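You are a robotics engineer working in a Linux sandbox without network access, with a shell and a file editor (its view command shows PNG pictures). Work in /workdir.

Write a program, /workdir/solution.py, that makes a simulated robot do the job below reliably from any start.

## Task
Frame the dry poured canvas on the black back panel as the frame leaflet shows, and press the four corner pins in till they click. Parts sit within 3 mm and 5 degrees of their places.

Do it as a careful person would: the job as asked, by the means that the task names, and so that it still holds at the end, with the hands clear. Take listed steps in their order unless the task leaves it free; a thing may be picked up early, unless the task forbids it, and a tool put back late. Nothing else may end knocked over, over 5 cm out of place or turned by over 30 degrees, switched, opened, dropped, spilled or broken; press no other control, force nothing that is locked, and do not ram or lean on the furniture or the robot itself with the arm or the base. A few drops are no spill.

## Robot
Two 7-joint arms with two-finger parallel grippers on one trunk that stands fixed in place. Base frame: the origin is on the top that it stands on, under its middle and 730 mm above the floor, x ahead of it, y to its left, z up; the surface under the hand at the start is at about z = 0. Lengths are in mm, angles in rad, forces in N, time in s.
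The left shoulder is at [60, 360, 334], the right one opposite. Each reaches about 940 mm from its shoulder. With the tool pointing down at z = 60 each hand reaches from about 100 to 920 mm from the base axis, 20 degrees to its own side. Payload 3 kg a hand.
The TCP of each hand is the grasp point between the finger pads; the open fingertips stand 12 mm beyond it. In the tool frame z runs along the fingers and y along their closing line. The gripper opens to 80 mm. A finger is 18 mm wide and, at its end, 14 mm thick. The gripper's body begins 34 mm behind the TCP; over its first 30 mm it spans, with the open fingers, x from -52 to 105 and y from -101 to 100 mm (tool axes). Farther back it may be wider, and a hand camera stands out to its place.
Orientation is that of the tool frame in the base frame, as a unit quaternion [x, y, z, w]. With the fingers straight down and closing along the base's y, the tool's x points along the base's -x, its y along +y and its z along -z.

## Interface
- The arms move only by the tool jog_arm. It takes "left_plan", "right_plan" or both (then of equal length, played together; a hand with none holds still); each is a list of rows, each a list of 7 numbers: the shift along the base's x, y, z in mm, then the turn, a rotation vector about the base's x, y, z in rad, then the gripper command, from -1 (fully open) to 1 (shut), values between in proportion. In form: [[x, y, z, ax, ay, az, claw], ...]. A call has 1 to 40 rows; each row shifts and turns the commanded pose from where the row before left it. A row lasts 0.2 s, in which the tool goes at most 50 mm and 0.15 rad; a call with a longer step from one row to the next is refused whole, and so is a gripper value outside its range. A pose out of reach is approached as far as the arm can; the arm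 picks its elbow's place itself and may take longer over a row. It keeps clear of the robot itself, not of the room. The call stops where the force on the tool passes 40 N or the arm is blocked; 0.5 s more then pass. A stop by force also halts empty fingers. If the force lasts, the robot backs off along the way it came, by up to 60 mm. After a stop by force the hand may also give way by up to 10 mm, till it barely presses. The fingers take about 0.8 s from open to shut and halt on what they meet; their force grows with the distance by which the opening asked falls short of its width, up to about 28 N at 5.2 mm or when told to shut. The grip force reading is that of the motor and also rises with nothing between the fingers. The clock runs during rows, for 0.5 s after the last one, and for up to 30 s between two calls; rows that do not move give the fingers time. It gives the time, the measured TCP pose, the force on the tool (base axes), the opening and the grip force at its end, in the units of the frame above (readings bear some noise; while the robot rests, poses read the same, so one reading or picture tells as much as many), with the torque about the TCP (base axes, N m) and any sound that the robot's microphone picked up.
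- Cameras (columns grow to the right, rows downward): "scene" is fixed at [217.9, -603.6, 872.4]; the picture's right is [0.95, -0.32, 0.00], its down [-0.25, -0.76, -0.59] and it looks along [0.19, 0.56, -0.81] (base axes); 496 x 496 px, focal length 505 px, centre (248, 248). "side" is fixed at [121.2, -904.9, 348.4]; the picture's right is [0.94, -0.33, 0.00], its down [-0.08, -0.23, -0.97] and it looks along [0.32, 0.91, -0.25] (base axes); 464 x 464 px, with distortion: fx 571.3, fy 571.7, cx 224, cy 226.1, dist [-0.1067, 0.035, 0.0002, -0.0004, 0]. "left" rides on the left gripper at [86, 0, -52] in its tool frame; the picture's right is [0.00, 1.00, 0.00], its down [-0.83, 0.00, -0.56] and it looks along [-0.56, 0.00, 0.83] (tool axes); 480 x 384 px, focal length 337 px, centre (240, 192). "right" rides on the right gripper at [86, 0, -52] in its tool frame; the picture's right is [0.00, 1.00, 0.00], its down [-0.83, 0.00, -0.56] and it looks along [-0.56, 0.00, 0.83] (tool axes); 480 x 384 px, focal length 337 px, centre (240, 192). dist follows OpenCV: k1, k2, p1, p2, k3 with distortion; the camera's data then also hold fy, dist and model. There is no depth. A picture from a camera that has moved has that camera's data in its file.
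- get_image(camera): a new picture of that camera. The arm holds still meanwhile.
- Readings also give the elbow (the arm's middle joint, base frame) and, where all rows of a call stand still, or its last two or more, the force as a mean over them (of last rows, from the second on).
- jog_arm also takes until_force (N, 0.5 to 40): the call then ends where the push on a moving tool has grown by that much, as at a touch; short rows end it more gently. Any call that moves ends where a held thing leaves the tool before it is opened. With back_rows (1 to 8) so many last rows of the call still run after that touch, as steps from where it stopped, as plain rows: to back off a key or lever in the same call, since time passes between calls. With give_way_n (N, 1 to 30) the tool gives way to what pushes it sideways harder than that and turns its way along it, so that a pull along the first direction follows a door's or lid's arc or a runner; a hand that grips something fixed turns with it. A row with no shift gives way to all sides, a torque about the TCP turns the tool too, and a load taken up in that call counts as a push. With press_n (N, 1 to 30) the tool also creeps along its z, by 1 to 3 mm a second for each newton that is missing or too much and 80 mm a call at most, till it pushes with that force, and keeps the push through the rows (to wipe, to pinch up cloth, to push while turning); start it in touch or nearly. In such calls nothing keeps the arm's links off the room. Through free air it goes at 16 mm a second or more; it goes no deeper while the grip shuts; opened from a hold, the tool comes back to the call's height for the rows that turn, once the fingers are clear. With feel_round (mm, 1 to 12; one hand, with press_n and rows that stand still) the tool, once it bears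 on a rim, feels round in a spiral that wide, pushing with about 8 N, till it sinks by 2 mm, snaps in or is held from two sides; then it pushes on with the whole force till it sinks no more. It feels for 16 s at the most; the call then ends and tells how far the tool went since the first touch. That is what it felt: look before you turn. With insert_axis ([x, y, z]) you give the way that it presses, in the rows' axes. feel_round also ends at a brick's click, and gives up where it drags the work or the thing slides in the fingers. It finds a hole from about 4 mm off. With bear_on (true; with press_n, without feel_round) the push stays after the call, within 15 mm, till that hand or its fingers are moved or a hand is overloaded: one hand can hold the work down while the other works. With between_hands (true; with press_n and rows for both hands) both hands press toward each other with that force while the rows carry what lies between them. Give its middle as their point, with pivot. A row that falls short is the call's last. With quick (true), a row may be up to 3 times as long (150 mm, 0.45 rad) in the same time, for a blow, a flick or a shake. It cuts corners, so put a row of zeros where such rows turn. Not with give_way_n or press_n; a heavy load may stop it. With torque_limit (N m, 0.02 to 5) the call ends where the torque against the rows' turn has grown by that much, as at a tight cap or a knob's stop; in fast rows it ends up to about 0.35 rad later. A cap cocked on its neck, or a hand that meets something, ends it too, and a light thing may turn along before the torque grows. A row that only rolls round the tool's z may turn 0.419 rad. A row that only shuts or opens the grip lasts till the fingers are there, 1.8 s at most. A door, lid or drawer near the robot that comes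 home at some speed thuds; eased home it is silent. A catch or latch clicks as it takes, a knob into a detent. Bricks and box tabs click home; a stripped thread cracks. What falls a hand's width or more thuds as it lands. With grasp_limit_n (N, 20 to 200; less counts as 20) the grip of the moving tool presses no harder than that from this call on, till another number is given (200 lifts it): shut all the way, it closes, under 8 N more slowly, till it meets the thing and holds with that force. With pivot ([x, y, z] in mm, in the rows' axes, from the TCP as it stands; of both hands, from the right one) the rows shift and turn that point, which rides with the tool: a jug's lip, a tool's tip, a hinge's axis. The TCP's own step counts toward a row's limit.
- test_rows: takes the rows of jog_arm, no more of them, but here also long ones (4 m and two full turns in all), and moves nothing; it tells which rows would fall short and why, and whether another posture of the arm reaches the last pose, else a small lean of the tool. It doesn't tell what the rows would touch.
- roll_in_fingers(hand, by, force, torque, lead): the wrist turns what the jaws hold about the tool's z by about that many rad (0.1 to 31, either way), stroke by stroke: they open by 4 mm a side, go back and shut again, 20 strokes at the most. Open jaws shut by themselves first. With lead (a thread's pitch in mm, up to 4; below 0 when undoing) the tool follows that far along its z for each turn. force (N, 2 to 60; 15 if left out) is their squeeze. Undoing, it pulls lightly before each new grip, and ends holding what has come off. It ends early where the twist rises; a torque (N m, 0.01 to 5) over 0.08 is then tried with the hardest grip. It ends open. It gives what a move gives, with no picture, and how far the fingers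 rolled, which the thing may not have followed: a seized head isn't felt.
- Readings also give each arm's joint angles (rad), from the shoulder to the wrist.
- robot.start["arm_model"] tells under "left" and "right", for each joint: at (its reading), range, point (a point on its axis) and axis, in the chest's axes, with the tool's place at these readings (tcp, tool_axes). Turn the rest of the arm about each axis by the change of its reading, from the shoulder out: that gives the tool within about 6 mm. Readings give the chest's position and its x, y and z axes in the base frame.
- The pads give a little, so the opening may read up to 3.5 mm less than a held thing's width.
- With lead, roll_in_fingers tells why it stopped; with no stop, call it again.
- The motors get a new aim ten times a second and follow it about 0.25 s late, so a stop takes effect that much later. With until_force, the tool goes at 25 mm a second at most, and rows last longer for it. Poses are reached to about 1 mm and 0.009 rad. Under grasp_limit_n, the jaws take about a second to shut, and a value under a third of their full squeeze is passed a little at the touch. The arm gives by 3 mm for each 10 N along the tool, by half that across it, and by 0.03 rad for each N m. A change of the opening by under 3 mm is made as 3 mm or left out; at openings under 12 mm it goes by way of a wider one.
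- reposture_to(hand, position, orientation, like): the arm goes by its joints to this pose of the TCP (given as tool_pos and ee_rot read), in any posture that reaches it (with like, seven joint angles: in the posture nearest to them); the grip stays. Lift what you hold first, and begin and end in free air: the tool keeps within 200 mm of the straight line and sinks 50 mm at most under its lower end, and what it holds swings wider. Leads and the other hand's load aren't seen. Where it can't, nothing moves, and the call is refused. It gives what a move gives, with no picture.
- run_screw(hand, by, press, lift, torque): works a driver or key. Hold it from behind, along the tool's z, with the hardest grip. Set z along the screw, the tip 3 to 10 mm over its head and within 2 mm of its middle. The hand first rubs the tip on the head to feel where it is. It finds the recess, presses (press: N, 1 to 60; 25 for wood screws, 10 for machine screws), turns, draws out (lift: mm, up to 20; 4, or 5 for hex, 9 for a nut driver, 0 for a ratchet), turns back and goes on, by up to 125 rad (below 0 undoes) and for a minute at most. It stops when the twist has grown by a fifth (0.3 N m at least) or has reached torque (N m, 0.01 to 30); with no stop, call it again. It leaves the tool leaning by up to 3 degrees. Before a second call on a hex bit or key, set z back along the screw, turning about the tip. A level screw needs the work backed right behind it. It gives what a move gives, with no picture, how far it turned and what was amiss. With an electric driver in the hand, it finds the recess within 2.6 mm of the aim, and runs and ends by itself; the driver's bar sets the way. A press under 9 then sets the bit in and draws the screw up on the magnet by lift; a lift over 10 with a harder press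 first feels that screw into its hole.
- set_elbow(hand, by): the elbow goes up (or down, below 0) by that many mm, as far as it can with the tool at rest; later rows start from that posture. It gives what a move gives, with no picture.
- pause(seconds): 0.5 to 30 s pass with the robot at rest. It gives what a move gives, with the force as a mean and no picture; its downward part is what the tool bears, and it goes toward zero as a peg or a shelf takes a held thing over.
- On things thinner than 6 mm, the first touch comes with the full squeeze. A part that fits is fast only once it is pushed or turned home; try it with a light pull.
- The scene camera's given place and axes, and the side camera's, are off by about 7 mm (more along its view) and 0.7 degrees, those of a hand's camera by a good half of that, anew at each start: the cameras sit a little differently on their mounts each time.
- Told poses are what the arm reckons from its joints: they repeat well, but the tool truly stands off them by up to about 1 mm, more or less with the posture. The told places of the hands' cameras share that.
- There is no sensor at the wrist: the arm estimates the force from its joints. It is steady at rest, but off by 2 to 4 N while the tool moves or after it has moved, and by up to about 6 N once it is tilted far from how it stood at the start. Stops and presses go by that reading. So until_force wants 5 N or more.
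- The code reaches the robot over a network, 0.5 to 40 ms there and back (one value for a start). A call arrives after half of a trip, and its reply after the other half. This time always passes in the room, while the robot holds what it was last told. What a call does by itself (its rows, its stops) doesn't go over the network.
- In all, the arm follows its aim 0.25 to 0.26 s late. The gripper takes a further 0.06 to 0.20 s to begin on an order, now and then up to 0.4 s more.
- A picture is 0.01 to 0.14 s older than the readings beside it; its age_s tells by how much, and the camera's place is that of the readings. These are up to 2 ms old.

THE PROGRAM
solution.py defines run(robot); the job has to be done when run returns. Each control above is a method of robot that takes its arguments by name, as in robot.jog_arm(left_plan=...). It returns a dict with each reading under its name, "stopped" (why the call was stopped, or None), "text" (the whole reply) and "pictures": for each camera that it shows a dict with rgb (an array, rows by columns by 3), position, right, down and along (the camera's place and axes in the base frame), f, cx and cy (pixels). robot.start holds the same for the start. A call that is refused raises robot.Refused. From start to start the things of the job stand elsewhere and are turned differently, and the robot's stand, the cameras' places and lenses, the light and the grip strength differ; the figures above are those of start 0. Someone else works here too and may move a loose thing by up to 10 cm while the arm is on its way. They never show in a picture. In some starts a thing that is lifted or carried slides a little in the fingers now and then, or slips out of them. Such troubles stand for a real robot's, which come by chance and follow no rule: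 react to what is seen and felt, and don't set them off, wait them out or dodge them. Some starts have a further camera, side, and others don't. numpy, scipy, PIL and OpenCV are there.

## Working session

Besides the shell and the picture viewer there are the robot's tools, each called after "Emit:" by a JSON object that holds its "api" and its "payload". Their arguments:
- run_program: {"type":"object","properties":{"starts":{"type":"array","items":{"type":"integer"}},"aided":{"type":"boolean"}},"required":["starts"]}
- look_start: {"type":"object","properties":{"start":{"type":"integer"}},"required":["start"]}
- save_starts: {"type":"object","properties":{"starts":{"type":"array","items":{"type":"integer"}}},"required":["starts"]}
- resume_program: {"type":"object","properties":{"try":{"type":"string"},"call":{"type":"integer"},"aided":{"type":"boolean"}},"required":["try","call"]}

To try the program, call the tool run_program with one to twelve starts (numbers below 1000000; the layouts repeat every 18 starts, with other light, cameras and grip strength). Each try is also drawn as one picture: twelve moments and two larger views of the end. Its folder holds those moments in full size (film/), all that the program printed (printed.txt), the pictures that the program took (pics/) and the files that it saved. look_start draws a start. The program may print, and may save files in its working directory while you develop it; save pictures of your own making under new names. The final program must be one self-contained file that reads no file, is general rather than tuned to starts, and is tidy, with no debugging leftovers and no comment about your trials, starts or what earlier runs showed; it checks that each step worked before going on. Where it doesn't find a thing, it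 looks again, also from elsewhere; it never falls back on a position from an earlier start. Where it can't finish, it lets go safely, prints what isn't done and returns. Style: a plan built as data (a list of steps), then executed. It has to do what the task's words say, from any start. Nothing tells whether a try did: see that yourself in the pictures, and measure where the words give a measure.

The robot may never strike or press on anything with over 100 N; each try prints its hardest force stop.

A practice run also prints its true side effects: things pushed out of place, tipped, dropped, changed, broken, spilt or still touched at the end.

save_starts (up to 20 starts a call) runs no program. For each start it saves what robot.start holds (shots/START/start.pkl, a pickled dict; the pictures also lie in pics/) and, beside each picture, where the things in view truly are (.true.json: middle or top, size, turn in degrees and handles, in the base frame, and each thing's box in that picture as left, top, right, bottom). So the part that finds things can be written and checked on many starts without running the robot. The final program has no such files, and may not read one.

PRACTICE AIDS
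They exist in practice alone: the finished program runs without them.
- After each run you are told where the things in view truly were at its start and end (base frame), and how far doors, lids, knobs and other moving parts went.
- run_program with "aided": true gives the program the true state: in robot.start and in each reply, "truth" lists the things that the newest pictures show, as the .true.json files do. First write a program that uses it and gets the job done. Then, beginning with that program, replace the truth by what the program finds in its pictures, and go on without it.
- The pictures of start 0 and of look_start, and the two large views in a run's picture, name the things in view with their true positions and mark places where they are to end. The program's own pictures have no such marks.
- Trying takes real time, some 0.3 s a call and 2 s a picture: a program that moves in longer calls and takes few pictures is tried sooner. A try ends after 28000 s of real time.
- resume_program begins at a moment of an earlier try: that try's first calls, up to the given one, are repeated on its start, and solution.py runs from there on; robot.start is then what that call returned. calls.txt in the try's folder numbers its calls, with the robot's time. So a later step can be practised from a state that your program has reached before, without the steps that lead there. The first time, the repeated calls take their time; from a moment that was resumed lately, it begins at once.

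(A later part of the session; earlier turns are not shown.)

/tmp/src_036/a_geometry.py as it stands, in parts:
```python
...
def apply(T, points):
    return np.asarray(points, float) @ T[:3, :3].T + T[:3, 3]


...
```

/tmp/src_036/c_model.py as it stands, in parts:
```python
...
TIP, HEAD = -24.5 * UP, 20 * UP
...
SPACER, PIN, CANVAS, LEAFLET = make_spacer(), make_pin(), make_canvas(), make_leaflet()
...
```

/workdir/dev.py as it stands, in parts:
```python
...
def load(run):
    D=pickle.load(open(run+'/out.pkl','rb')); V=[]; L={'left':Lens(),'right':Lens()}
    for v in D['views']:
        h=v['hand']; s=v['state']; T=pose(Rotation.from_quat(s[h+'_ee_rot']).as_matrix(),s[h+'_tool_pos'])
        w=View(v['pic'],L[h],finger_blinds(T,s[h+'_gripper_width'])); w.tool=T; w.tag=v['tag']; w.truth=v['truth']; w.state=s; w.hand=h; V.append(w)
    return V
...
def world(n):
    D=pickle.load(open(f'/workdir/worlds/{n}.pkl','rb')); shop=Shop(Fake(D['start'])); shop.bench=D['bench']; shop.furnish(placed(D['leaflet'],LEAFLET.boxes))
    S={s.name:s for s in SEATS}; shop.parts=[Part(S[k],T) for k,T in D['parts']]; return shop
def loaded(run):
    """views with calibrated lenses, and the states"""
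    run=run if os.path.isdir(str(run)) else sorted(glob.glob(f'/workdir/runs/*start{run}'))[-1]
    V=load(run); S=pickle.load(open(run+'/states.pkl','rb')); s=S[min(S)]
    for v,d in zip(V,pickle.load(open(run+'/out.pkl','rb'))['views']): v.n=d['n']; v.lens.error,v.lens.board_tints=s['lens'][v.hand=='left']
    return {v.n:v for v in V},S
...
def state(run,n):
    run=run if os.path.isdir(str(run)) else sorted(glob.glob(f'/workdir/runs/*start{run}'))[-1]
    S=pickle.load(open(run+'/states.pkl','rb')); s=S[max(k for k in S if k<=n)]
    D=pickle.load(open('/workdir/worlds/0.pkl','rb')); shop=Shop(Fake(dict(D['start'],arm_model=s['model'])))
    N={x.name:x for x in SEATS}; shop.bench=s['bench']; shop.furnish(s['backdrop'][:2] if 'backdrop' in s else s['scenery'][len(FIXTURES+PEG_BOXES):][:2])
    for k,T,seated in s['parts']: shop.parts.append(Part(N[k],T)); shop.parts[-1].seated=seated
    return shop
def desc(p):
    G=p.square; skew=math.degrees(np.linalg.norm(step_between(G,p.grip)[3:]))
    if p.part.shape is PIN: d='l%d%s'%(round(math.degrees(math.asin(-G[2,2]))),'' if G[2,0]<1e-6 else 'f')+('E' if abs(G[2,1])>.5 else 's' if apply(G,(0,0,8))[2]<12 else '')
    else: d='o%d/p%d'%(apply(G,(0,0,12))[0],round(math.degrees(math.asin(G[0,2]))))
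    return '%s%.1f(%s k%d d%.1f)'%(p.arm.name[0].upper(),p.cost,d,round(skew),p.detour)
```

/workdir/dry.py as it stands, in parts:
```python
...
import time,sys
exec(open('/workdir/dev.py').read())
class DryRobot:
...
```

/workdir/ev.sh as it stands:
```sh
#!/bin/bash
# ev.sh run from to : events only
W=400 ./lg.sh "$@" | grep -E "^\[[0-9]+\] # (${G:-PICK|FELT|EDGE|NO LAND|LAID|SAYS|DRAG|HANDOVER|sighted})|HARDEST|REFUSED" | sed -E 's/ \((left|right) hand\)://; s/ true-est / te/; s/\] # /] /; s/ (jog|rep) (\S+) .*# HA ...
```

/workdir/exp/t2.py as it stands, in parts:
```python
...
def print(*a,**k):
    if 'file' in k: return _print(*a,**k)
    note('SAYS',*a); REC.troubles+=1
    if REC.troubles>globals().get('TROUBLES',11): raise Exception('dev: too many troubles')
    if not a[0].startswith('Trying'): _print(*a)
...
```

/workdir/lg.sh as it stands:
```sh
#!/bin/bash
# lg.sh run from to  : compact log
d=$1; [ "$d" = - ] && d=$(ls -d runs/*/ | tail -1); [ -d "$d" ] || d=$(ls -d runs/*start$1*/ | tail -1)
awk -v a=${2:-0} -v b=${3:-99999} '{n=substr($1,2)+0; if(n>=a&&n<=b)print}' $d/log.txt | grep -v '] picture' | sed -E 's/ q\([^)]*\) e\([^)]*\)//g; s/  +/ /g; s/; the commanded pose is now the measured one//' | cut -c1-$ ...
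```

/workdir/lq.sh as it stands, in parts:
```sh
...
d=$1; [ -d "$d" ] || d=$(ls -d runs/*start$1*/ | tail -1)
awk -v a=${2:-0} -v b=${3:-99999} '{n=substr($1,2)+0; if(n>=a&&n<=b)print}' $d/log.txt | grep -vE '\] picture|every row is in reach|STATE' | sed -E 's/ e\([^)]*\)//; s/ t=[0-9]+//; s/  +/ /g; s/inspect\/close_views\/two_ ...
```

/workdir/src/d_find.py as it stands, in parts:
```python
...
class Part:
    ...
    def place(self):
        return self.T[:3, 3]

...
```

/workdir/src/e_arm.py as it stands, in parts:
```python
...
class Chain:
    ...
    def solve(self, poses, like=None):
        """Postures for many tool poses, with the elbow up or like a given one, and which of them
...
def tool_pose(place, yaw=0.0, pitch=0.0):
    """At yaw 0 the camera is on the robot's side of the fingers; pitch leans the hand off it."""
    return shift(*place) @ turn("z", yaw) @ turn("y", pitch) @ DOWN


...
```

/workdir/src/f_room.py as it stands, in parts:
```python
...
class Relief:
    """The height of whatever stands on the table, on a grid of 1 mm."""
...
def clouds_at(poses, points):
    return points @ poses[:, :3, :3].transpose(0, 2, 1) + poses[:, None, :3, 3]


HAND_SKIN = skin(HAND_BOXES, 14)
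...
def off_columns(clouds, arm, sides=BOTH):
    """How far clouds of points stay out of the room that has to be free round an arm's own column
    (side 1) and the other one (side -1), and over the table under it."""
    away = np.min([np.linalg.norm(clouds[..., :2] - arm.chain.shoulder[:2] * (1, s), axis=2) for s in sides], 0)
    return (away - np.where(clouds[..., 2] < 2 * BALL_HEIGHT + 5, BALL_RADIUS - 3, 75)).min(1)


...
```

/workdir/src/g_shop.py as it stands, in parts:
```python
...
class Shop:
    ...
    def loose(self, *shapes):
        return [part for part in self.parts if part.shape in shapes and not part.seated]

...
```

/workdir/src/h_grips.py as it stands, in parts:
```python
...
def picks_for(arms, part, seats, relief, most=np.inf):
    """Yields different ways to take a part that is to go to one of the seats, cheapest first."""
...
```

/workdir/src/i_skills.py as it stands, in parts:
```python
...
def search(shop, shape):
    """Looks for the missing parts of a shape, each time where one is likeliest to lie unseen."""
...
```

Emit:
{"api": "run_program", "payload": {"starts": [192,183,190,181,185,182], "aided": true}}

```text
start 192: the program ran to its end; ended at 1189 s after 864 calls; force stops 0; side effects: none; picture: runs/037_start192/film.png
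truly, at the start (base frame, mm): canvas spacer middle [525.0, -186.0, 10.0], turned 87.0 degrees; canvas spacer middle [192.0, -160.0, 21.0], turned 73.0 degrees; dry poured canvas middle [413.0, -182.0, 51.0], turned -90.0 degrees; lower frame rail middle [298.0, 254.0, 29.0], turned 17.0 degrees; upper frame rail middle [353.0, 321.0, 29.0], turned 0.0 degrees; lower frame rail middle [353.0, 379.0, 29.0], turned 0.0 degrees; upper frame rail middle [290.0, 448.0, 29.0], turned -169.0 degrees; corner pin middle [276.0, -279.0, 17.0], turned -104.0 degrees; corner pin middle [396.0, -28.0, 17.0], turned -67.0 degrees; corner pin middle [343.0, -33.0, 17.0], turned -90.0 degrees; corner pin middle [511.0, 37.0, 12.0], turned 28.0 degrees; frame leaflet middle [650.0, 74.0, 133.0], turned -91.0 degrees; yellow paint shirt middle [369.0, 621.0, 36.0], its own corners (two of the hem, then the upper outer ends) [[373.0, 542.0, 5.0], [365.0, 614.0, 5.0], [467.0, 670.0, 5.0], [292.0, 566.0, 5.0]], the middle of its top edge [392.0, 705.0, 9.0], 20% lying open; laundry tray middle [378.0, 618.0, 25.0], turned 0.0 degrees; framing board middle [353.0, 98.0, 28.0], turned -90.0 degrees; back panel middle [353.0, 98.0, 21.0], turned -90.0 degrees
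truly, at the end (base frame, mm): canvas spacer middle [391.0, 98.0, 34.0], turned 91.0 degrees; canvas spacer middle [313.0, 98.0, 34.0], turned 91.0 degrees; dry poured canvas middle [353.0, 98.0, 46.0], turned -89.0 degrees; lower frame rail middle [262.0, 98.0, 38.0], turned -90.0 degrees; upper frame rail middle [351.0, 188.0, 38.0], turned 0.0 degrees; lower frame rail middle [442.0, 99.0, 38.0], turned 90.0 degrees; upper frame rail middle [352.0, 8.0, 38.0], turned -180.0 degrees; corner pin middle [262.0, 188.0, 40.0], turned 15.0 degrees; corner pin middle [262.0, 8.0, 39.0], turned -90.0 degrees; corner pin middle [442.0, 188.0, 40.0], turned -42.0 degrees; corner pin middle [442.0, 8.0, 40.0], turned 85.0 degrees
The canvas is framed.

start 183: the program ran to its end; ended at 1266 s after 942 calls; force stops 0; side effects: none; picture: runs/037_start183/film.png
truly, at the start (base frame, mm): canvas spacer middle [293.0, -332.0, 25.0], turned -90.0 degrees; canvas spacer middle [218.0, -262.0, 25.0], turned 100.0 degrees; dry poured canvas middle [413.0, -332.0, 51.0], turned -90.0 degrees; lower frame rail middle [353.0, 113.0, 29.0], turned 0.0 degrees; upper frame rail middle [492.0, -23.0, 29.0], turned 86.0 degrees; lower frame rail middle [353.0, 229.0, 29.0], turned 0.0 degrees; upper frame rail middle [285.0, 303.0, 29.0], turned 168.0 degrees; corner pin middle [211.0, -152.0, 17.0], turned 155.0 degrees; corner pin middle [373.0, -185.0, 17.0], turned -82.0 degrees; corner pin middle [399.0, -233.0, 17.0], turned -70.0 degrees; corner pin middle [536.0, -170.0, 5.0], turned 171.0 degrees; frame leaflet middle [643.0, 25.0, 133.0], turned -90.0 degrees; folded purple paint shirt middle [339.0, -557.0, 31.0], turned -89.0 degrees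; framing board middle [353.0, -52.0, 28.0], turned -90.0 degrees; back panel middle [353.0, -52.0, 21.0], turned -90.0 degrees; folded teal paint shirt middle [338.0, -565.0, 10.0], turned -91.0 degrees
truly, at the end (base frame, mm): canvas spacer middle [392.0, -51.0, 34.0], turned -89.0 degrees; canvas spacer middle [314.0, -53.0, 34.0], turned 91.0 degrees; dry poured canvas middle [353.0, -52.0, 46.0], turned -90.0 degrees; lower frame rail middle [443.0, -51.0, 38.0], turned -89.0 degrees; upper frame rail middle [352.0, 38.0, 38.0], turned 1.0 degrees; lower frame rail middle [263.0, -54.0, 38.0], turned -89.0 degrees; upper frame rail middle [355.0, -143.0, 38.0], turned 1.0 degrees; corner pin middle [445.0, -141.0, 40.0], turned -44.0 degrees; corner pin middle [261.0, 36.0, 40.0], turned 103.0 degrees; corner pin middle [441.0, 39.0, 40.0], turned -67.0 degrees; corner pin middle [265.0, -144.0, 39.0], turned -121.0 degrees
The canvas is framed.

start 190: the program ran to its end; ended at 1345 s after 949 calls; force stops 0; side effects: none; picture: runs/037_start190/film.png
truly, at the start (base frame, mm): canvas spacer middle [243.0, -182.0, 25.0], turned -90.0 degrees; canvas spacer middle [164.0, -152.0, 25.0], turned 65.0 degrees; dry poured canvas middle [363.0, -182.0, 51.0], turned -90.0 degrees; lower frame rail middle [303.0, 263.0, 29.0], turned 0.0 degrees; upper frame rail middle [303.0, 321.0, 29.0], turned 0.0 degrees; lower frame rail middle [303.0, 379.0, 29.0], turned 0.0 degrees; upper frame rail middle [303.0, 437.0, 29.0], turned 0.0 degrees; corner pin middle [290.0, -37.0, 17.0], turned -57.0 degrees; corner pin middle [182.0, -276.0, 16.0], turned -9.0 degrees; corner pin middle [446.0, 155.0, 17.0], turned 45.0 degrees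; corner pin middle [463.0, 176.0, 5.0], turned -16.0 degrees; frame leaflet middle [592.0, 105.0, 133.0], turned -93.0 degrees
truly, at the end (base frame, mm): canvas spacer middle [341.0, 99.0, 34.0], turned -90.0 degrees; canvas spacer middle [263.0, 99.0, 34.0], turned 90.0 degrees; dry poured canvas middle [302.0, 100.0, 46.0], turned -89.0 degrees; lower frame rail middle [392.0, 99.0, 38.0], turned 90.0 degrees; upper frame rail middle [302.0, 188.0, 38.0], turned 0.0 degrees; lower frame rail middle [212.0, 99.0, 38.0], turned -90.0 degrees; upper frame rail middle [302.0, 9.0, 38.0], turned 0.0 degrees; corner pin middle [392.0, 189.0, 40.0], turned 45.0 degrees; corner pin middle [212.0, 9.0, 40.0], turned 89.0 degrees; corner pin middle [212.0, 189.0, 39.0], turned 16.0 degrees; corner pin middle [392.0, 9.0, 40.0], turned -166.0 degrees
The canvas is framed.

start 181: the program ran to its end; ended at 874 s after 517 calls; force stops 1, the hardest at 40 N; side effects: none; picture: runs/037_start181/film.png
truly, at the start (base frame, mm): canvas spacer middle [293.0, -332.0, 25.0], turned -90.0 degrees; canvas spacer middle [198.0, -288.0, 23.0], turned 34.0 degrees; dry poured canvas middle [413.0, -332.0, 51.0], turned -90.0 degrees; lower frame rail middle [419.0, 104.0, 29.0], turned -15.0 degrees; upper frame rail middle [353.0, 171.0, 29.0], turned 0.0 degrees; lower frame rail middle [421.0, 249.0, 29.0], turned 3.0 degrees; upper frame rail middle [353.0, 287.0, 29.0], turned 0.0 degrees; corner pin middle [195.0, -38.0, 12.0], turned 177.0 degrees; corner pin middle [477.0, -188.0, 17.0], turned 60.0 degrees; corner pin middle [181.0, -426.0, 6.0], turned 65.0 degrees; corner pin middle [369.0, -234.0, 17.0], turned -106.0 degrees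; frame leaflet middle [645.0, -95.0, 133.0], turned -92.0 degrees; folded purple paint shirt middle [339.0, -557.0, 31.0], turned -89.0 degrees; folded teal paint shirt middle [338.0, -565.0, 10.0], turned -91.0 degrees; framing board middle [353.0, -52.0, 28.0], turned -90.0 degrees; back panel middle [353.0, -52.0, 21.0], turned -90.0 degrees
truly, at the end (base frame, mm): canvas spacer middle [392.0, -52.0, 34.0], turned -90.0 degrees; canvas spacer middle [314.0, -52.0, 34.0], turned -91.0 degrees; dry poured canvas middle [354.0, -52.0, 46.0], turned -90.0 degrees; lower frame rail middle [419.0, 104.0, 29.0], turned -15.0 degrees; upper frame rail middle [353.0, 171.0, 29.0], turned 0.0 degrees; lower frame rail middle [382.0, 245.0, 29.0], turned 1.0 degrees; upper frame rail middle [353.0, 287.0, 29.0], turned 0.0 degrees; corner pin middle [195.0, -38.0, 12.0], turned 178.0 degrees; corner pin middle [178.0, -464.0, 6.0], turned 107.0 degrees; corner pin middle [473.0, 194.0, 17.0], turned -24.0 degrees; folded purple paint shirt middle [339.0, -557.0, 31.0], turned -89.0 degrees; folded teal paint shirt middle [338.0, -565.0, 10.0], turned -91.0 degrees
dev: too many troubles

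start 185: the program ran to its end; ended at 715 s after 508 calls; force stops 0; side effects: none; picture: runs/037_start185/film.png
truly, at the start (base frame, mm): canvas spacer middle [293.0, -332.0, 25.0], turned -90.0 degrees; canvas spacer middle [271.0, -185.0, 25.0], turned 179.0 degrees; dry poured canvas middle [413.0, -332.0, 51.0], turned -90.0 degrees; lower frame rail middle [238.0, 136.0, 29.0], turned 169.0 degrees; upper frame rail middle [258.0, 74.0, 29.0], turned 179.0 degrees; lower frame rail middle [392.0, 226.0, 29.0], turned -3.0 degrees; upper frame rail middle [303.0, 287.0, 29.0], turned -6.0 degrees; corner pin middle [209.0, 20.0, 15.0], turned 154.0 degrees; corner pin middle [232.0, -215.0, 17.0], turned 85.0 degrees; corner pin middle [185.0, -353.0, 5.0], turned 163.0 degrees; corner pin middle [478.0, -17.0, 21.0], turned 41.0 degrees; frame leaflet middle [630.0, -40.0, 133.0], turned -88.0 degrees; folded purple paint shirt middle [339.0, -557.0, 31.0], turned -89.0 degrees; folded teal paint shirt middle [338.0, -565.0, 10.0], turned -91.0 degrees; framing board middle [353.0, -52.0, 28.0], turned -90.0 degrees; back panel middle [353.0, -52.0, 21.0], turned -90.0 degrees
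truly, at the end (base frame, mm): canvas spacer middle [313.0, -52.0, 34.0], turned -90.0 degrees; canvas spacer middle [391.0, -52.0, 34.0], turned -90.0 degrees; dry poured canvas middle [353.0, -52.0, 46.0], turned -90.0 degrees; lower frame rail middle [238.0, 136.0, 29.0], turned 169.0 degrees; upper frame rail middle [258.0, 74.0, 29.0], turned 179.0 degrees; lower frame rail middle [325.0, -401.0, 29.0], turned -180.0 degrees; upper frame rail middle [303.0, 287.0, 29.0], turned -6.0 degrees; corner pin middle [413.0, 148.0, 17.0], turned -109.0 degrees; corner pin middle [441.0, -252.0, 17.0], turned 112.0 degrees; corner pin middle [138.0, -325.0, 6.0], turned 28.0 degrees; corner pin middle [353.0, 174.0, 18.0], turned -119.0 degrees; framing board middle [353.0, -52.0, 28.0], turned -90.0 degrees; back panel middle [352.0, -52.0, 21.0], turned -90.0 degrees; folded purple paint shirt middle [339.0, -557.0, 31.0], turned -89.0 degrees; folded teal paint shirt middle [338.0, -565.0, 10.0], turned -91.0 degrees
dev: too many troubles

start 182: the program ran to its end; ended at 1256 s after 896 calls; force stops 0; side effects: none; picture: runs/037_start182/film.png
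truly, at the start (base frame, mm): canvas spacer middle [294.0, -271.0, 25.0], turned 1.0 degrees; canvas spacer middle [141.0, -98.0, 21.0], turned -112.0 degrees; dry poured canvas middle [363.0, -182.0, 51.0], turned -90.0 degrees; lower frame rail middle [261.0, 281.0, 29.0], turned 180.0 degrees; upper frame rail middle [303.0, 321.0, 29.0], turned 0.0 degrees; lower frame rail middle [303.0, 379.0, 29.0], turned 0.0 degrees; upper frame rail middle [366.0, 441.0, 29.0], turned 12.0 degrees; corner pin middle [444.0, 74.0, 18.0], turned 29.0 degrees; corner pin middle [456.0, 0.0, 13.0], turned 25.0 degrees; corner pin middle [445.0, 45.0, 16.0], turned 20.0 degrees; corner pin middle [151.0, -244.0, 13.0], turned -172.0 degrees; frame leaflet middle [597.0, 98.0, 133.0], turned -90.0 degrees; back panel middle [303.0, 98.0, 21.0], turned -90.0 degrees; framing board middle [303.0, 98.0, 28.0], turned -90.0 degrees
truly, at the end (base frame, mm): canvas spacer middle [341.0, 98.0, 34.0], turned -90.0 degrees; canvas spacer middle [263.0, 98.0, 34.0], turned 90.0 degrees; dry poured canvas middle [302.0, 97.0, 46.0], turned -90.0 degrees; lower frame rail middle [212.0, 98.0, 38.0], turned 90.0 degrees; upper frame rail middle [302.0, 188.0, 38.0], turned 0.0 degrees; lower frame rail middle [392.0, 98.0, 38.0], turned 90.0 degrees; upper frame rail middle [302.0, 8.0, 38.0], turned 0.0 degrees; corner pin middle [392.0, 8.0, 40.0], turned 69.0 degrees; corner pin middle [212.0, 8.0, 39.0], turned -61.0 degrees; corner pin middle [392.0, 188.0, 40.0], turned 74.0 degrees; corner pin middle [212.0, 188.0, 40.0], turned 14.0 degrees
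The canvas is framed.
```

```bash
cd /workdir; G='PICK (pin|lower)|NO LAND|LAID|SAYS|DRAG|inspect pin|sighted pin|STATE cpu|END' W=160 ./ev.sh 181 0 2000 | head -42; echo; G='PICK (pin|lower)|NO LAND|LAID|SAYS|DRAG|inspect pin|sighted pin|STATE cpu|END' W=160 ./ev.sh 185 0 2000 | head -44
```

```text
[63] sighted pin 0.94 [-173.5 -373.9 5.1] up 0.11
[63] sighted pin 0.92 [ 123.5 -136.3 17.5] up 0.11
[63] sighted pin 0.89 [-157.6 13.6 12.5] up 0.46
[63] sighted pin 0.88 [ 16.2 -181.7 18.3] up 0.07
[90] NO LANDING
[133] SAYS Trying again: the left arm stopped short (stopped in row 1 the force on the tool passed its limit at 40 N (the readings are from after the stop)).
[233] STATE cpu 70 real 285
[245] inspect pin 0.72 [ 0.3 0.8 -1.3 0.1 1.4 -0. ] te[ 0.6 -0.1 0.4] tilt 65 at [-158.6 14.4 11.6] misfit 118.3
[258] inspect pin 0.57 [ 1. 0.4 0.3 1.7 -3.1 -0.2] te[-0.6 -0.6 -0.3] tilt 83 at [ 16.5 -181.2 17.3] misfit 135.5
[258] sighted pin 0.58 [ 16.3 -181. 17.3] up 0.13
[259] PICK pin [ 16.5 -181.2 17.3] L6.3(l0E k0 d4.0)
[289] LAID [120.4 249.2 17.1]
[301] inspect pin 0.85 [ 0.1 0.1 -0.1 0.1 -0.6 -0. ] te[ 0.4 0.3 -0.4] tilt 83 at [ 123.5 -136.1 17.4] misfit 92.3
[302] PICK pin [ 123.5 -136.1 17.4] R6.4(l0f k20 d4.0)
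[326] LAID [-89.3 275.2 17.3]
[338] inspect pin 0.89 [-0.1 -0.7 -0.3 0.1 -0.9 -0. ] te[ 0.8 -0.3 0.8] tilt 83 at [-172.9 -373.4 5.2] misfit 301.4
[338] DRAG sweep [-172.9 -373.4 5.2]
[352] PICK lower rail [ 68.5 301.3 29. ] L1.9(o56/p-25 k0 d4.0)
[383] LAID [ 30.2 298.9 29.3]
[383] DRAG swept True [-157.5 -415.7 5.2]
[394] inspect pin 0.01 [ -6.4 -6.2 -5. -6.7 -13.5 1.7] te[-25.6 1.1 -4.9] tilt 83 at [-149.5 -412.9 10.9] misfit 333.5
[394] sighted pin 0.89 [-175.7 -411.6 5.3] up 0.11
[394] DRAG sweep [-175.7 -411.6 5.3]
[394] DRAG swept False [-175.7 -411.6 5.3]
[394] DRAG no shove
[394] DRAG pin [-175.7 -411.6 5.3] [array([19., 6.]), array([20., -0.]), array([-16., -12.])]
[394] SAYS Trying again: there is no way to take the pin.
[407] inspect pin 0.88 [ 0. 0. -0.1 -0.1 -0.8 0. ] te[ 0.4 -0.1 0.8] tilt 83 at [-175.6 -411.6 5.2] misfit 351.3
[407] DRAG sweep [-175.6 -411.6 5.2]
[407] DRAG swept False [-175.6 -411.6 5.2]
[407] DRAG no shove
[407] DRAG pin [-175.6 -411.6 5.2] [array([19., 6.]), array([20., -0.]), array([-16., -13.])]
[407] SAYS Trying again: there is no way to take the pin.
[420] inspect pin 0.87 [ 0.2 0.2 0. 0.1 0.9 -0. ] te[0.5 0. 0.9] tilt 83 at [-175.6 -411.7 5.1] misfit 351.5
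[420] DRAG sweep [-175.6 -411.7 5.1]
[420] DRAG swept False [-175.6 -411.7 5.1]
[420] DRAG no shove
[420] DRAG pin [-175.6 -411.7 5.1] [array([19., 6.]), array([20., -0.]), array([-16., -12.])]
[420] SAYS Trying again: there is no way to take the pin.
[429] inspect pin 0.88 [-0.5 -0.3 -0.1 -0. -0.8 0. ] te[ 0.4 -0.3 0.5] tilt 83 at [-175.6 -411.4 5.5] misfit 351.0
[429] DRAG sweep [-175.6 -411.4 5.5]
[429] DRAG swept False [-175.6 -411.4 5.5]

[63] sighted pin 0.89 [-121.1 -162.2 17.5] up 0.13
[63] sighted pin 0.89 [-168.3 -300. 5.1] up 0.11
[63] sighted pin 0.85 [125.2 34.2 20.6] up -0.05
[63] sighted pin 0.81 [-144.8 71.8 15.4] up 0.30
[190] STATE cpu 69 real 260
[202] inspect pin 0.81 [ 0.5 -0.5 0.4 1.9 3.7 -0.5] te[-0.3 -0.2 -0. ] tilt 76 at [-144. 71.6 15. ] misfit 80.8
[203] PICK pin [-144. 71.6 15. ] L5.1(l0f k0 d4.0)
[225] LAID [ 59.6 199.5 17.9]
[237] inspect pin 0.82 [-0.5 1.7 0.3 -0.5 0.3 -0. ] te[-0.7 -0.3 -0.1] tilt 93 at [124.3 35.7 21.1] misfit 78.8
[238] PICK pin [124.3 35.7 21.1] R5.6(l0 k10 d4.0)
[261] LAID [ -0.3 225.3 18. ]
[273] inspect pin 0.66 [-0. -0.5 0.6 -0.2 0.9 0. ] te[-0.5 -0.7 -0.6] tilt 83 at [-120.8 -162.9 17.6] misfit 95.4
[274] PICK pin [-120.8 -162.9 17.6] L6.5(l0E k0 d4.0)
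[301] LAID [ 88.9 -200.7 18. ]
[311] inspect pin 0.86 [-0.5 -0.7 -0.5 0. 0.3 -0. ] te[-0.4 -0.7 -0.5] tilt 83 at [-167.9 -300.9 5.5] misfit 249.4
[312] DRAG sweep [-167.9 -300.9 5.5]
[327] PICK lower rail [ 38.5 278.4 29.1] R1.6(o-40/p40 k0 d4.0)
[359] LAID [ -30.2 -349.5 28.9]
[359] DRAG swept True [-167.9 -190.9 5.5]
[371] inspect pin 0.00 [-0.9 0.2 -6.4 13.5 -0.5 -1.5] te[-44.6 -76.8 0.3] tilt 83 at [-170.6 -196.8 5.7] misfit 158.6
[371] sighted pin 0.76 [-214.7 -273.4 5.2] up 0.12
[371] DRAG sweep [-214.7 -273.4 5.2]
[371] DRAG swept False [-214.7 -273.4 5.2]
[371] DRAG no shove
[371] DRAG pin [-214.7 -273.4 5.2] [array([ 1., 75.]), array([ 1., 45.]), array([ 13., -16.])]
[371] SAYS Trying again: there is no way to take the pin.
[389] inspect pin 0.86 [-0. -0.2 0.4 0.1 -0.4 -0. ] te[-0.7 -0.7 0.8] tilt 83 at [-214.6 -273. 5.2] misfit 237.1
[389] DRAG sweep [-214.6 -273. 5.2]
[389] DRAG swept False [-214.6 -273. 5.2]
[389] DRAG no shove
[389] DRAG pin [-214.6 -273. 5.2] [array([ 1., 45.]), array([ 1., 75.]), array([ 13., -16.])]
[389] SAYS Trying again: there is no way to take the pin.
[399] inspect pin 0.84 [-0.3 0.1 0.2 -0. -0.5 0. ] te[-0.5 -0.8 0.4] tilt 83 at [-214.8 -272.8 5.6] misfit 237.0
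[399] DRAG sweep [-214.8 -272.8 5.6]
[399] DRAG swept False [-214.8 -272.8 5.6]
[399] DRAG no shove
[399] DRAG pin [-214.8 -272.8 5.6] [array([ 1., 45.]), array([ 1., 75.]), array([ 13., -16.])]
[399] SAYS Trying again: there is no way to take the pin.
[410] inspect pin 0.87 [ 0.3 -0. -0.3 -0.1 1.1 0. ] te[-0.6 -0.6 0.7] tilt 83 at [-214.6 -273. 5.3] misfit 237.1
[410] DRAG sweep [-214.6 -273. 5.3]
[410] DRAG swept False [-214.6 -273. 5.3]
[410] DRAG no shove
[410] DRAG pin [-214.6 -273. 5.3] [array([ 1., 45.]), array([ 1., 75.]), array([ 13., -16.])]
[410] SAYS Trying again: there is no way to take the pin.
```

```bash
cd /workdir && cat > /tmp/sw.py <<'E'
exec(open('/workdir/dev.py').read())
import re
for run in sorted(glob.glob('runs/03[5-9]_*')+glob.glob('runs/04*')):
    log=open(run+'/log.txt').read().split('\n'); D=None
    for i,l in enumerate(log):
        if 'DRAG swept True' in l:
            n1=int(l[1:l.index(']')]); j=max(k for k in range(i) if '# DRAG sweep [' in log[k]); n0=int(log[j][1:log[j].index(']')])
            D=D or pickle.load(open(run+'/out.pkl','rb')); S=pickle.load(open(run+'/states.pkl','rb')); B=S[min(S)]['bench']
            c=apply(B,[float(x) for x in re.findall(r'-?\d+\.?\d*',log[j].split('sweep')[1])])
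            def pin_near(views,c):
                ts=[t for v in views for t in v['truth'] or [] if t['name']=='corner pin' and math.dist(t['centre'],c)<170]
                return min(ts,key=lambda t:math.dist(t['centre'],c)) if ts else None
            a=pin_near([v for v in D['views'] if v['n']<=n0][-2:],c); b=pin_near([v for v in D['views'] if n1-14<v['n']<n1+25 and 'inspect' in v['tag']],c)
            print(run[5:],*[(t['centre'][:2],t.get('turn',t.get('turned'))) if t else None for t in (a,b)])
            ld=[x for x in D.get('loads',[]) if n0<x[0]<n1][1:3]
            for x in ld: T=x[3]; print('    rail ends',apply(T,[(100,0,-17),(-100,0,-17)]).round().tolist())
            for k in range(j,i):
                if 'jog sweep {' in log[k] or 'jog free_pins/free_one/sweep {' in log[k] or re.search(r'jog \S*sweep \{',log[k]): print('   ',re.sub(r' q\(.*\) ',' ',log[k])[:150])
print(a)
E
python3 /tmp/sw.py
```

```text
035_start191 ([140.0, -242.0], None) ([127.0, -135.0], None)
    [290] jog free_pins/free_one/sweep {'until_force': 12} t=458 L35 p(237.0 -150.4 110.6) F(-1.2 0.4 -1.4) w19.8 
035_start195 ([170.0, -319.0], None) ([166.0, -209.0], None)
    [254] jog free_pins/free_one/sweep {'until_force': 12} t=403 L35 p(297.6 -244.6 74.1) F(-0.6 -0.8 -3.5) w19.8 
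037_start181 ([181.0, -426.0], None) ([178.0, -464.0], None)
    rail ends [[362.0, -318.0, 66.0], [178.0, -383.0, 22.0]]
    rail ends [[379.0, -367.0, 66.0], [196.0, -434.0, 22.0]]
    [370] jog free_pins/free_one/sweep {'until_force': 12} t=521 L22 p(300.7 -396.3 72.4) F(0.4 1.4 0.1) w19.8 
037_start182 ([151.0, -244.0], None) ([141.0, -166.0], None)
    rail ends [[332.0, -202.0, 75.0], [151.0, -268.0, 23.0]]
    rail ends [[292.0, -88.0, 75.0], [110.0, -154.0, 22.0]]
    [418] jog free_pins/free_one/sweep {'until_force': 12} t=587 L35 p(214.6 -116.9 78.2) F(1.4 -1.2 -2.2) w19.7 
037_start185 ([185.0, -353.0], None) ([138.0, -325.0], None)
    rail ends [[204.0, -391.0, 21.0], [398.0, -391.0, 73.0]]
    rail ends [[204.0, -244.0, 21.0], [397.0, -243.0, 73.0]]
    [346] jog free_pins/free_one/sweep {'until_force': 12} t=486 R40 p(299.4 -251.9 73.0) F(0.2 -0.7 -3.2) w19.8 
    [347] jog free_pins/free_one/sweep {'until_force': 12} t=487 R2 p(299.6 -242.6 72.9) F(0.1 -1.2 -3.2) w19.8 
037_start190 ([182.0, -276.0], None) ([196.0, -274.0], None)
    rail ends [[303.0, -414.0, 137.0], [169.0, -301.0, 40.0]]
    rail ends [[386.0, -315.0, 137.0], [251.0, -202.0, 43.0]]
    [452] jog free_pins/free_one/sweep {'until_force': 12} t=680 L36 p(311.2 -253.3 114.3) F(0.0 -0.7 -1.6) w19.8 
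{'name': 'corner pin', 'centre': [182.0, -276.0, 16.0], 'size': [15.0, 15.0, 49.0], 'yaw': -9.0, 'tilt': 79, 'foot_top_z': [3.0, 30.0]}
```

```bash
cd /workdir && cat > /tmp/g1.py <<'E'
exec(open('/workdir/dev.py').read())
for L in range(18):
    shop=world(L)
    for p in shop.loose(PIN):
        for c in ((60,-360),(60,360)):
            h,t=apply(p.T,HEAD),apply(p.T,TIP)
            if math.dist(p.place[:2],c)<185: print(L,'head',h.round(),'r %.0f'%math.dist(h[:2],c),'tip',t.round(),'r %.0f'%math.dist(t[:2],c),'board x>%.0f y>%.0f'%(shop.bench[0,3]-145,shop.bench[1,3]-380),[desc(k) for k in itertools.islice(picks_for(shop.arms,p,[],Relief([],shop.ground)),2)])
E
python3 /tmp/g1.py; G='PICK pin|SAYS|DRAG|inspect pin' W=140 ./ev.sh 190 400 560 | head; grep -n "sweep\|PICK pin" runs/035_start185/log.txt | grep '#' | cut -c1-120 | head -12; ls exp; grep -n -i "ball" -r notes* 2>/dev/null | head
```

```text
1 head [ 162. -416.    8.] r 116 tip [ 201. -437.    3.] r 160 board x>208 y>-432 []
2 head [ 132. -247.    7.] r 134 tip [ 174. -240.   21.] r 166 board x>158 y>-283 ['L11.1(l-33fs k0 d4.0)', 'L15.5(l-18s k40 d4.0)']
5 head [ 193. -333.    8.] r 136 tip [ 175. -374.    2.] r 116 board x>208 y>-431 []
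7 head [ 133. -240.    9.] r 140 tip [ 167. -212.   17.] r 182 board x>158 y>-332 ['L9.4(l-35 k0 d4.0)', 'L9.6(l-35 k10 d4.0)']
9 head [ 233. -313.   21.] r 180 tip [ 193. -298.   10.] r 147 board x>208 y>-331 ['L5.3(l32f k0 d4.0)', 'L5.7(l32 k0 d4.0)']
10 head [ 175. -257.   22.] r 154 tip [ 192. -297.    9.] r 146 board x>158 y>-282 ['L10.0(l45 k20 d4.0)', 'L10.4(l45f k20 d4.0)']
11 head [ 145. -261.    8.] r 130 tip [ 133. -219.    2.] r 159 board x>158 y>-382 ['L10.8(l0E k0 d4.0)', 'L11.5(l0E k0 d4.0)']
15 head [ 165. -340.    8.] r 107 tip [ 179. -298.    3.] r 134 board x>208 y>-432 []
[408] SAYS Trying again: the lower rail has been moved.
[420] inspect pin 0.75 [ 0.5 0.2 -0.3 0.1 -1.2 -0. ] te[-0.9 0.5 0.3] tilt 79 at [-122.2 -374.4 15.7] misfit 306.9
[421] DRAG sweep [-122.2 -374.4 15.7]
[447] reposture_to free_pins/free_one/sweep/pass_to/swing REFUSED it found no way there; nothing moved [ 255. -373. 142.] [1.3 1.1 0. 0.9 0.
[467] DRAG swept True [ -51.4 -290.1 15.7]
[477] inspect pin 0.00 [ -4.3 -0.8 -10.4 -1.5 5.8 0.3] te[-18.6 -26.4 -0.6] tilt 83 at [ -46.1 -299.9 17.6] misfit 238.0
[528] SAYS Trying again: the lower rail does not go into its seat.
244:[205] # DRAG sweep [-168.4 -300.6    5. ]
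343:[291] # DRAG sweep [-168.1 -300.5    5.2]
510:[445] # DRAG sweep [-168.1 -300.6    5. ]
556:[485] rep free_pins/free_one/sweep/lay_down/pass_to/swing  t=776 L0 p(417.2 197.8 100.4) F(1.5 1.5 -1.7) w0.0 q(0.4 
881:[751] # PICK pin [-144.5   72.4   15.3] R5.3(l0E k0 d4.0)
938:[801] # PICK pin [-52.1 159.7  17.3] L4.9(l12 k0 d4.0)
974:[830] # PICK pin [ 58.8 250.3  17.4] L1.3(l39 k0 d0.2)
1022:[869] # PICK pin [-121.1 -163.    17.4] L6.6(l0E k0 d4.0)
1063:[903] # PICK pin [ 90.9 175.8  17.3] R1.5(l39 k0 d0.2)
1121:[951] # PICK pin [-168.1 -301.     4.9] L11.8(l0E k10 d4.0)
1184:[1006] # PICK pin [25.3 33.1 59.3] L1.2(l39 k0 d0.2)
1239:[1052] # PICK pin [123.9  35.4  20.8] R7.3(l0 k20 d4.0)
e1.py
e10.py
e2.py
e3.py
e4.py
e5.py
e6.py
e7.py
e8.py
e9.py
head.py
rec.py
s1.py
s2.py
s3.py
t1.py
t2.py
```

```bash
cd /workdir && cat > /tmp/g2.py <<'E'
exec(open('/workdir/dev.py').read())
np.set_printoptions(precision=2)
shop=world(1); arm=shop.right; print(arm.chain.low-.09,arm.chain.high+.09); print(arm.chain.points.round(), arm.chain.at)
for yaw,nm in ((0,'cam toward'),(180,'cam away')):
  for lean in (20,28,40,50,60,70):
    out=[]
    for r in (90,105,120,135,150,165):
        T=tool_pose((60+r,-360,15),yaw,lean if yaw==0 else -lean); q,ok=arm.chain.solve(T[None]); aw=off_columns(clouds_at(T[None],HAND_SKIN),arm)[0]
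        out.append('%s q3 %.2f q5 %.2f a%.0f'%('OK' if ok[0] else '--',q[0,3],q[0,5],aw))
    print(nm,lean,'low %.0f'%apply(T,HAND_SKIN)[:,2].min(),' | '.join(out))
shop=state('runs/037_start181',500)
print([ (apply(p.T,HEAD).round(),apply(p.T,TIP).round()) for p in shop.loose(PIN)])
E
python3 /tmp/g2.py; ls runs | grep -i "03[01]"; cat runs/031_start196/printed.txt | cut -c1-200 | head -40
```

```text
[-2.86 -1.73 -2.86  0.1  -2.86 -0.58 -3.65] [2.86 1.73 2.86 3.04 2.86 3.12 2.08]
[[  60. -360.  334.]
 [  60. -360.  334.]
 [  -4. -359.  643.]
 [  76. -354.  660.]
 [ 434. -336.  499.]
 [ 434. -336.  499.]
 [ 522. -332.  392.]] [-0.02 -0.21  0.08  2.41  0.02  0.94  0.05]
cam toward 20 low 35 -- q3 2.96 q5 1.24 a-87 | -- q3 2.96 q5 1.21 a-73 | -- q3 2.96 q5 1.12 a-58 | -- q3 2.95 q5 1.58 a-43 | -- q3 2.95 q5 0.92 a-28 | -- q3 2.95 q5 0.90 a-13
cam toward 28 low 26 -- q3 2.95 q5 1.55 a-73 | -- q3 2.95 q5 1.31 a-58 | -- q3 2.95 q5 1.34 a-43 | -- q3 2.95 q5 1.74 a-28 | -- q3 2.95 q5 1.61 a-13 | -- q3 2.95 q5 0.86 a2
cam toward 40 low 11 -- q3 2.95 q5 1.93 a-49 | -- q3 2.95 q5 1.56 a-34 | -- q3 2.95 q5 0.98 a-19 | -- q3 2.95 q5 0.77 a-4 | -- q3 2.95 q5 0.64 a11 | OK q3 2.91 q5 0.66 a26
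cam toward 50 low -1 -- q3 2.95 q5 0.89 a-32 | -- q3 2.95 q5 0.74 a-17 | OK q3 2.92 q5 0.77 a-2 | OK q3 2.88 q5 0.80 a12 | OK q3 2.83 q5 0.83 a27 | OK q3 2.79 q5 0.86 a42
cam toward 60 low -12 OK q3 2.88 q5 0.88 a-15 | OK q3 2.84 q5 0.92 a-0 | OK q3 2.80 q5 0.95 a15 | OK q3 2.75 q5 0.99 a30 | OK q3 2.71 q5 1.02 a45 | OK q3 2.67 q5 1.05 a60
cam toward 70 low -23 OK q3 2.76 q5 1.06 a2 | OK q3 2.72 q5 1.09 a17 | OK q3 2.68 q5 1.13 a32 | OK q3 2.63 q5 1.16 a47 | OK q3 2.59 q5 1.20 a62 | OK q3 2.55 q5 1.23 a77
cam away 20 low 24 -- q3 2.96 q5 1.24 a-45 | -- q3 2.96 q5 1.17 a-30 | -- q3 2.96 q5 1.09 a-15 | -- q3 2.95 q5 0.96 a-0 | -- q3 2.95 q5 0.90 a15 | -- q3 2.95 q5 0.88 a30
cam away 28 low 10 -- q3 2.95 q5 1.31 a-37 | -- q3 2.95 q5 1.52 a-22 | -- q3 2.95 q5 1.51 a-7 | -- q3 2.95 q5 1.70 a8 | -- q3 2.95 q5 1.61 a23 | -- q3 2.95 q5 0.86 a38
cam away 40 low -10 -- q3 2.95 q5 1.93 a-23 | -- q3 2.95 q5 1.55 a-8 | -- q3 2.95 q5 0.98 a7 | -- q3 2.95 q5 0.77 a22 | -- q3 2.95 q5 0.64 a37 | OK q3 2.91 q5 0.66 a52
cam away 50 low -27 -- q3 2.95 q5 0.89 a-11 | -- q3 2.95 q5 0.74 a4 | OK q3 2.92 q5 0.77 a19 | OK q3 2.88 q5 0.80 a34 | OK q3 2.83 q5 0.83 a49 | OK q3 2.79 q5 0.86 a64
cam away 60 low -47 OK q3 2.88 q5 0.88 a1 | OK q3 2.84 q5 0.92 a16 | OK q3 2.80 q5 0.95 a31 | OK q3 2.75 q5 0.99 a46 | OK q3 2.71 q5 1.02 a61 | OK q3 2.67 q5 1.05 a76
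cam away 70 low -66 OK q3 2.76 q5 1.06 a13 | OK q3 2.72 q5 1.09 a28 | OK q3 2.68 q5 1.13 a43 | OK q3 2.63 q5 1.16 a58 | OK q3 2.59 q5 1.20 a73 | OK q3 2.55 q5 1.23 a88
[(array([ 162., -417.,    7.]), array([ 201., -438.,    2.])), (array([ 488., -204.,   20.]), array([ 462., -169.,   15.])), (array([213., -39.,  22.]), array([174., -38.,   1.])), (array([ 389., -231.,   20.]), array([ 345., -237.,   17.]))]
030_start187
031_start196
```

```bash
cd /workdir && for d in $(ls -d runs/*start{1,19,37,181,199} 2>/dev/null); do echo $d $(grep -c . $d/log.txt 2>/dev/null) $(tail -1 $d/printed.txt | cut -c1-60); done; d=$(grep -l "framed" runs/*start{1,19,37,181,199}/printed.txt 2>/dev/null | tail -1 | xargs dirname); echo $d; grep -E "# (PICK pin|DRAG|SAYS|inspect pin)" $d/log.txt | cut -c1-140 | head -30
```

```text
runs/005_start1 {'stopped': None, 'text': 'every row is in reach', 'every ro
runs/007_start181 0
runs/034_start181 1080 The canvas is framed.
runs/037_start181 669 dev: too many troubles
runs/034_start181
[224] # inspect pin 0.86 [ 0.1 -0.9  0.6  0.1 -0.6 -0. ] true-est [ 1.  -0.2  0.8] tilt 83 at [-173.8 -373.2    5.2] misfit 301.3
[224] # DRAG sweep [-173.8 -373.2    5.2]
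[278] # inspect pin 0.00 [-8.9  0.9 -6.7  0.8  7.7 -0. ] true-est [   4.6 -160.8   -8.2] tilt 83 at [-166.9 -187.5   13.2] misfit 140.1
[278] # SAYS Trying again: a pin is not where it was.
[297] # inspect pin 0.85 [-0.6  0.9 -1.3 -2.9  3.   0.3] true-est [ 0.   0.1 -1.1] tilt 83 at [-162.8 -348.5    6.1] misfit 289.4
[297] # DRAG sweep [-162.8 -348.5    6.1]
[348] # inspect pin 0.87 [ 0.3  0.3 -2.4 18.9 -2.9 -2. ] true-est [ 0.6  0.4 -0.7] tilt 83 at [-162.  -220.8    5.7] misfit 171.7
[348] # DRAG swept True [-162.  -220.8    5.7]
[569] # inspect pin 0.80 [-0.6 -0.3 -2.3  3.1  2.3 -1.5] true-est [ 1.4 -0.2 -0. ] tilt 65 at [-159.2   13.8   12. ] misfit 118.5
[570] # PICK pin [-159.2   13.8   12. ] R2.4(l39 k0 d0.2)
[617] # inspect pin 0.78 [ 0.7 -0.2  0.2 -0.4  1.3  0. ] true-est [0.3 0.1 0. ] tilt 83 at [-161.7 -220.5    5. ] misfit 171.3
[618] # PICK pin [-161.7 -220.5    5. ] L6.6(l0E k0 d4.0)
[648] # inspect pin 0.90 [ 0.6 -1.7  0.5  0.2  0.6 15. ] true-est [-0.8 -0.  -0.4] tilt 83 at [ 31.6 199.1  17.4] misfit 139.8
[649] # PICK pin [ 31.6 199.1  17.4] L1.2(l39 k0 d0.2)
[689] # inspect pin 0.60 [ 1.5 -0.1 -0.5  1.4  2.7 -0.2] true-est [-0.3 -0.8 -0. ] tilt 83 at [  16.  -181.1   17. ] misfit 136.0
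[690] # PICK pin [  16.  -181.1   17. ] L6.3(l0E k0 d4.0)
[695] # SAYS Trying again: a pin has been moved.
[721] # inspect pin 0.79 [ 0.8 -0.   0.5 -0.3  0.6  0. ] true-est [0.2 0.3 0. ] tilt 83 at [ 123.6 -136.5   17. ] misfit 92.9
[726] # PICK pin [ 123.6 -136.5   17. ] R6.9(l0 k20 d4.0)
[762] # inspect pin 0.31 [-1.   4.2 -0.3  8.7  4.1 -0.7] true-est [-1.1  2.3 -0.5] tilt 83 at [ 86.7 177.7  18.5] misfit 112.6
[762] # SAYS Trying again: a pin is not where it was.
[774] # inspect pin 0.78 [-0.2 -0.1 -0.  -0.  -0.2  0. ] true-est [ 0.4 -0.8  0.6] tilt 83 at [ 85.3 180.7  17.4] misfit 112.0
[775] # PICK pin [ 85.3 180.7  17.4] L1.1(l39 k0 d0.2)
[815] # inspect pin 0.69 [ 0.9 -0.2 -0.  -0.3 -0.6  0. ] true-est [-0.9 -0.6 -0.7] tilt 83 at [  16.6 -181.2   17.7] misfit 136.0
[816] # PICK pin [  16.6 -181.2   17.7] L7.3(l0E k0 d4.0)
[859] # inspect pin 0.86 [-0.9  3.   0.  -2.5  0.5 15.3] true-est [0.9 0.1 0.4] tilt 83 at [117.8 172.8  17.6] misfit 108.9
[860] # PICK pin [117.8 172.8  17.6] R2.5(l52 k0 d0.7)
[897] # SAYS The canvas is framed.
```

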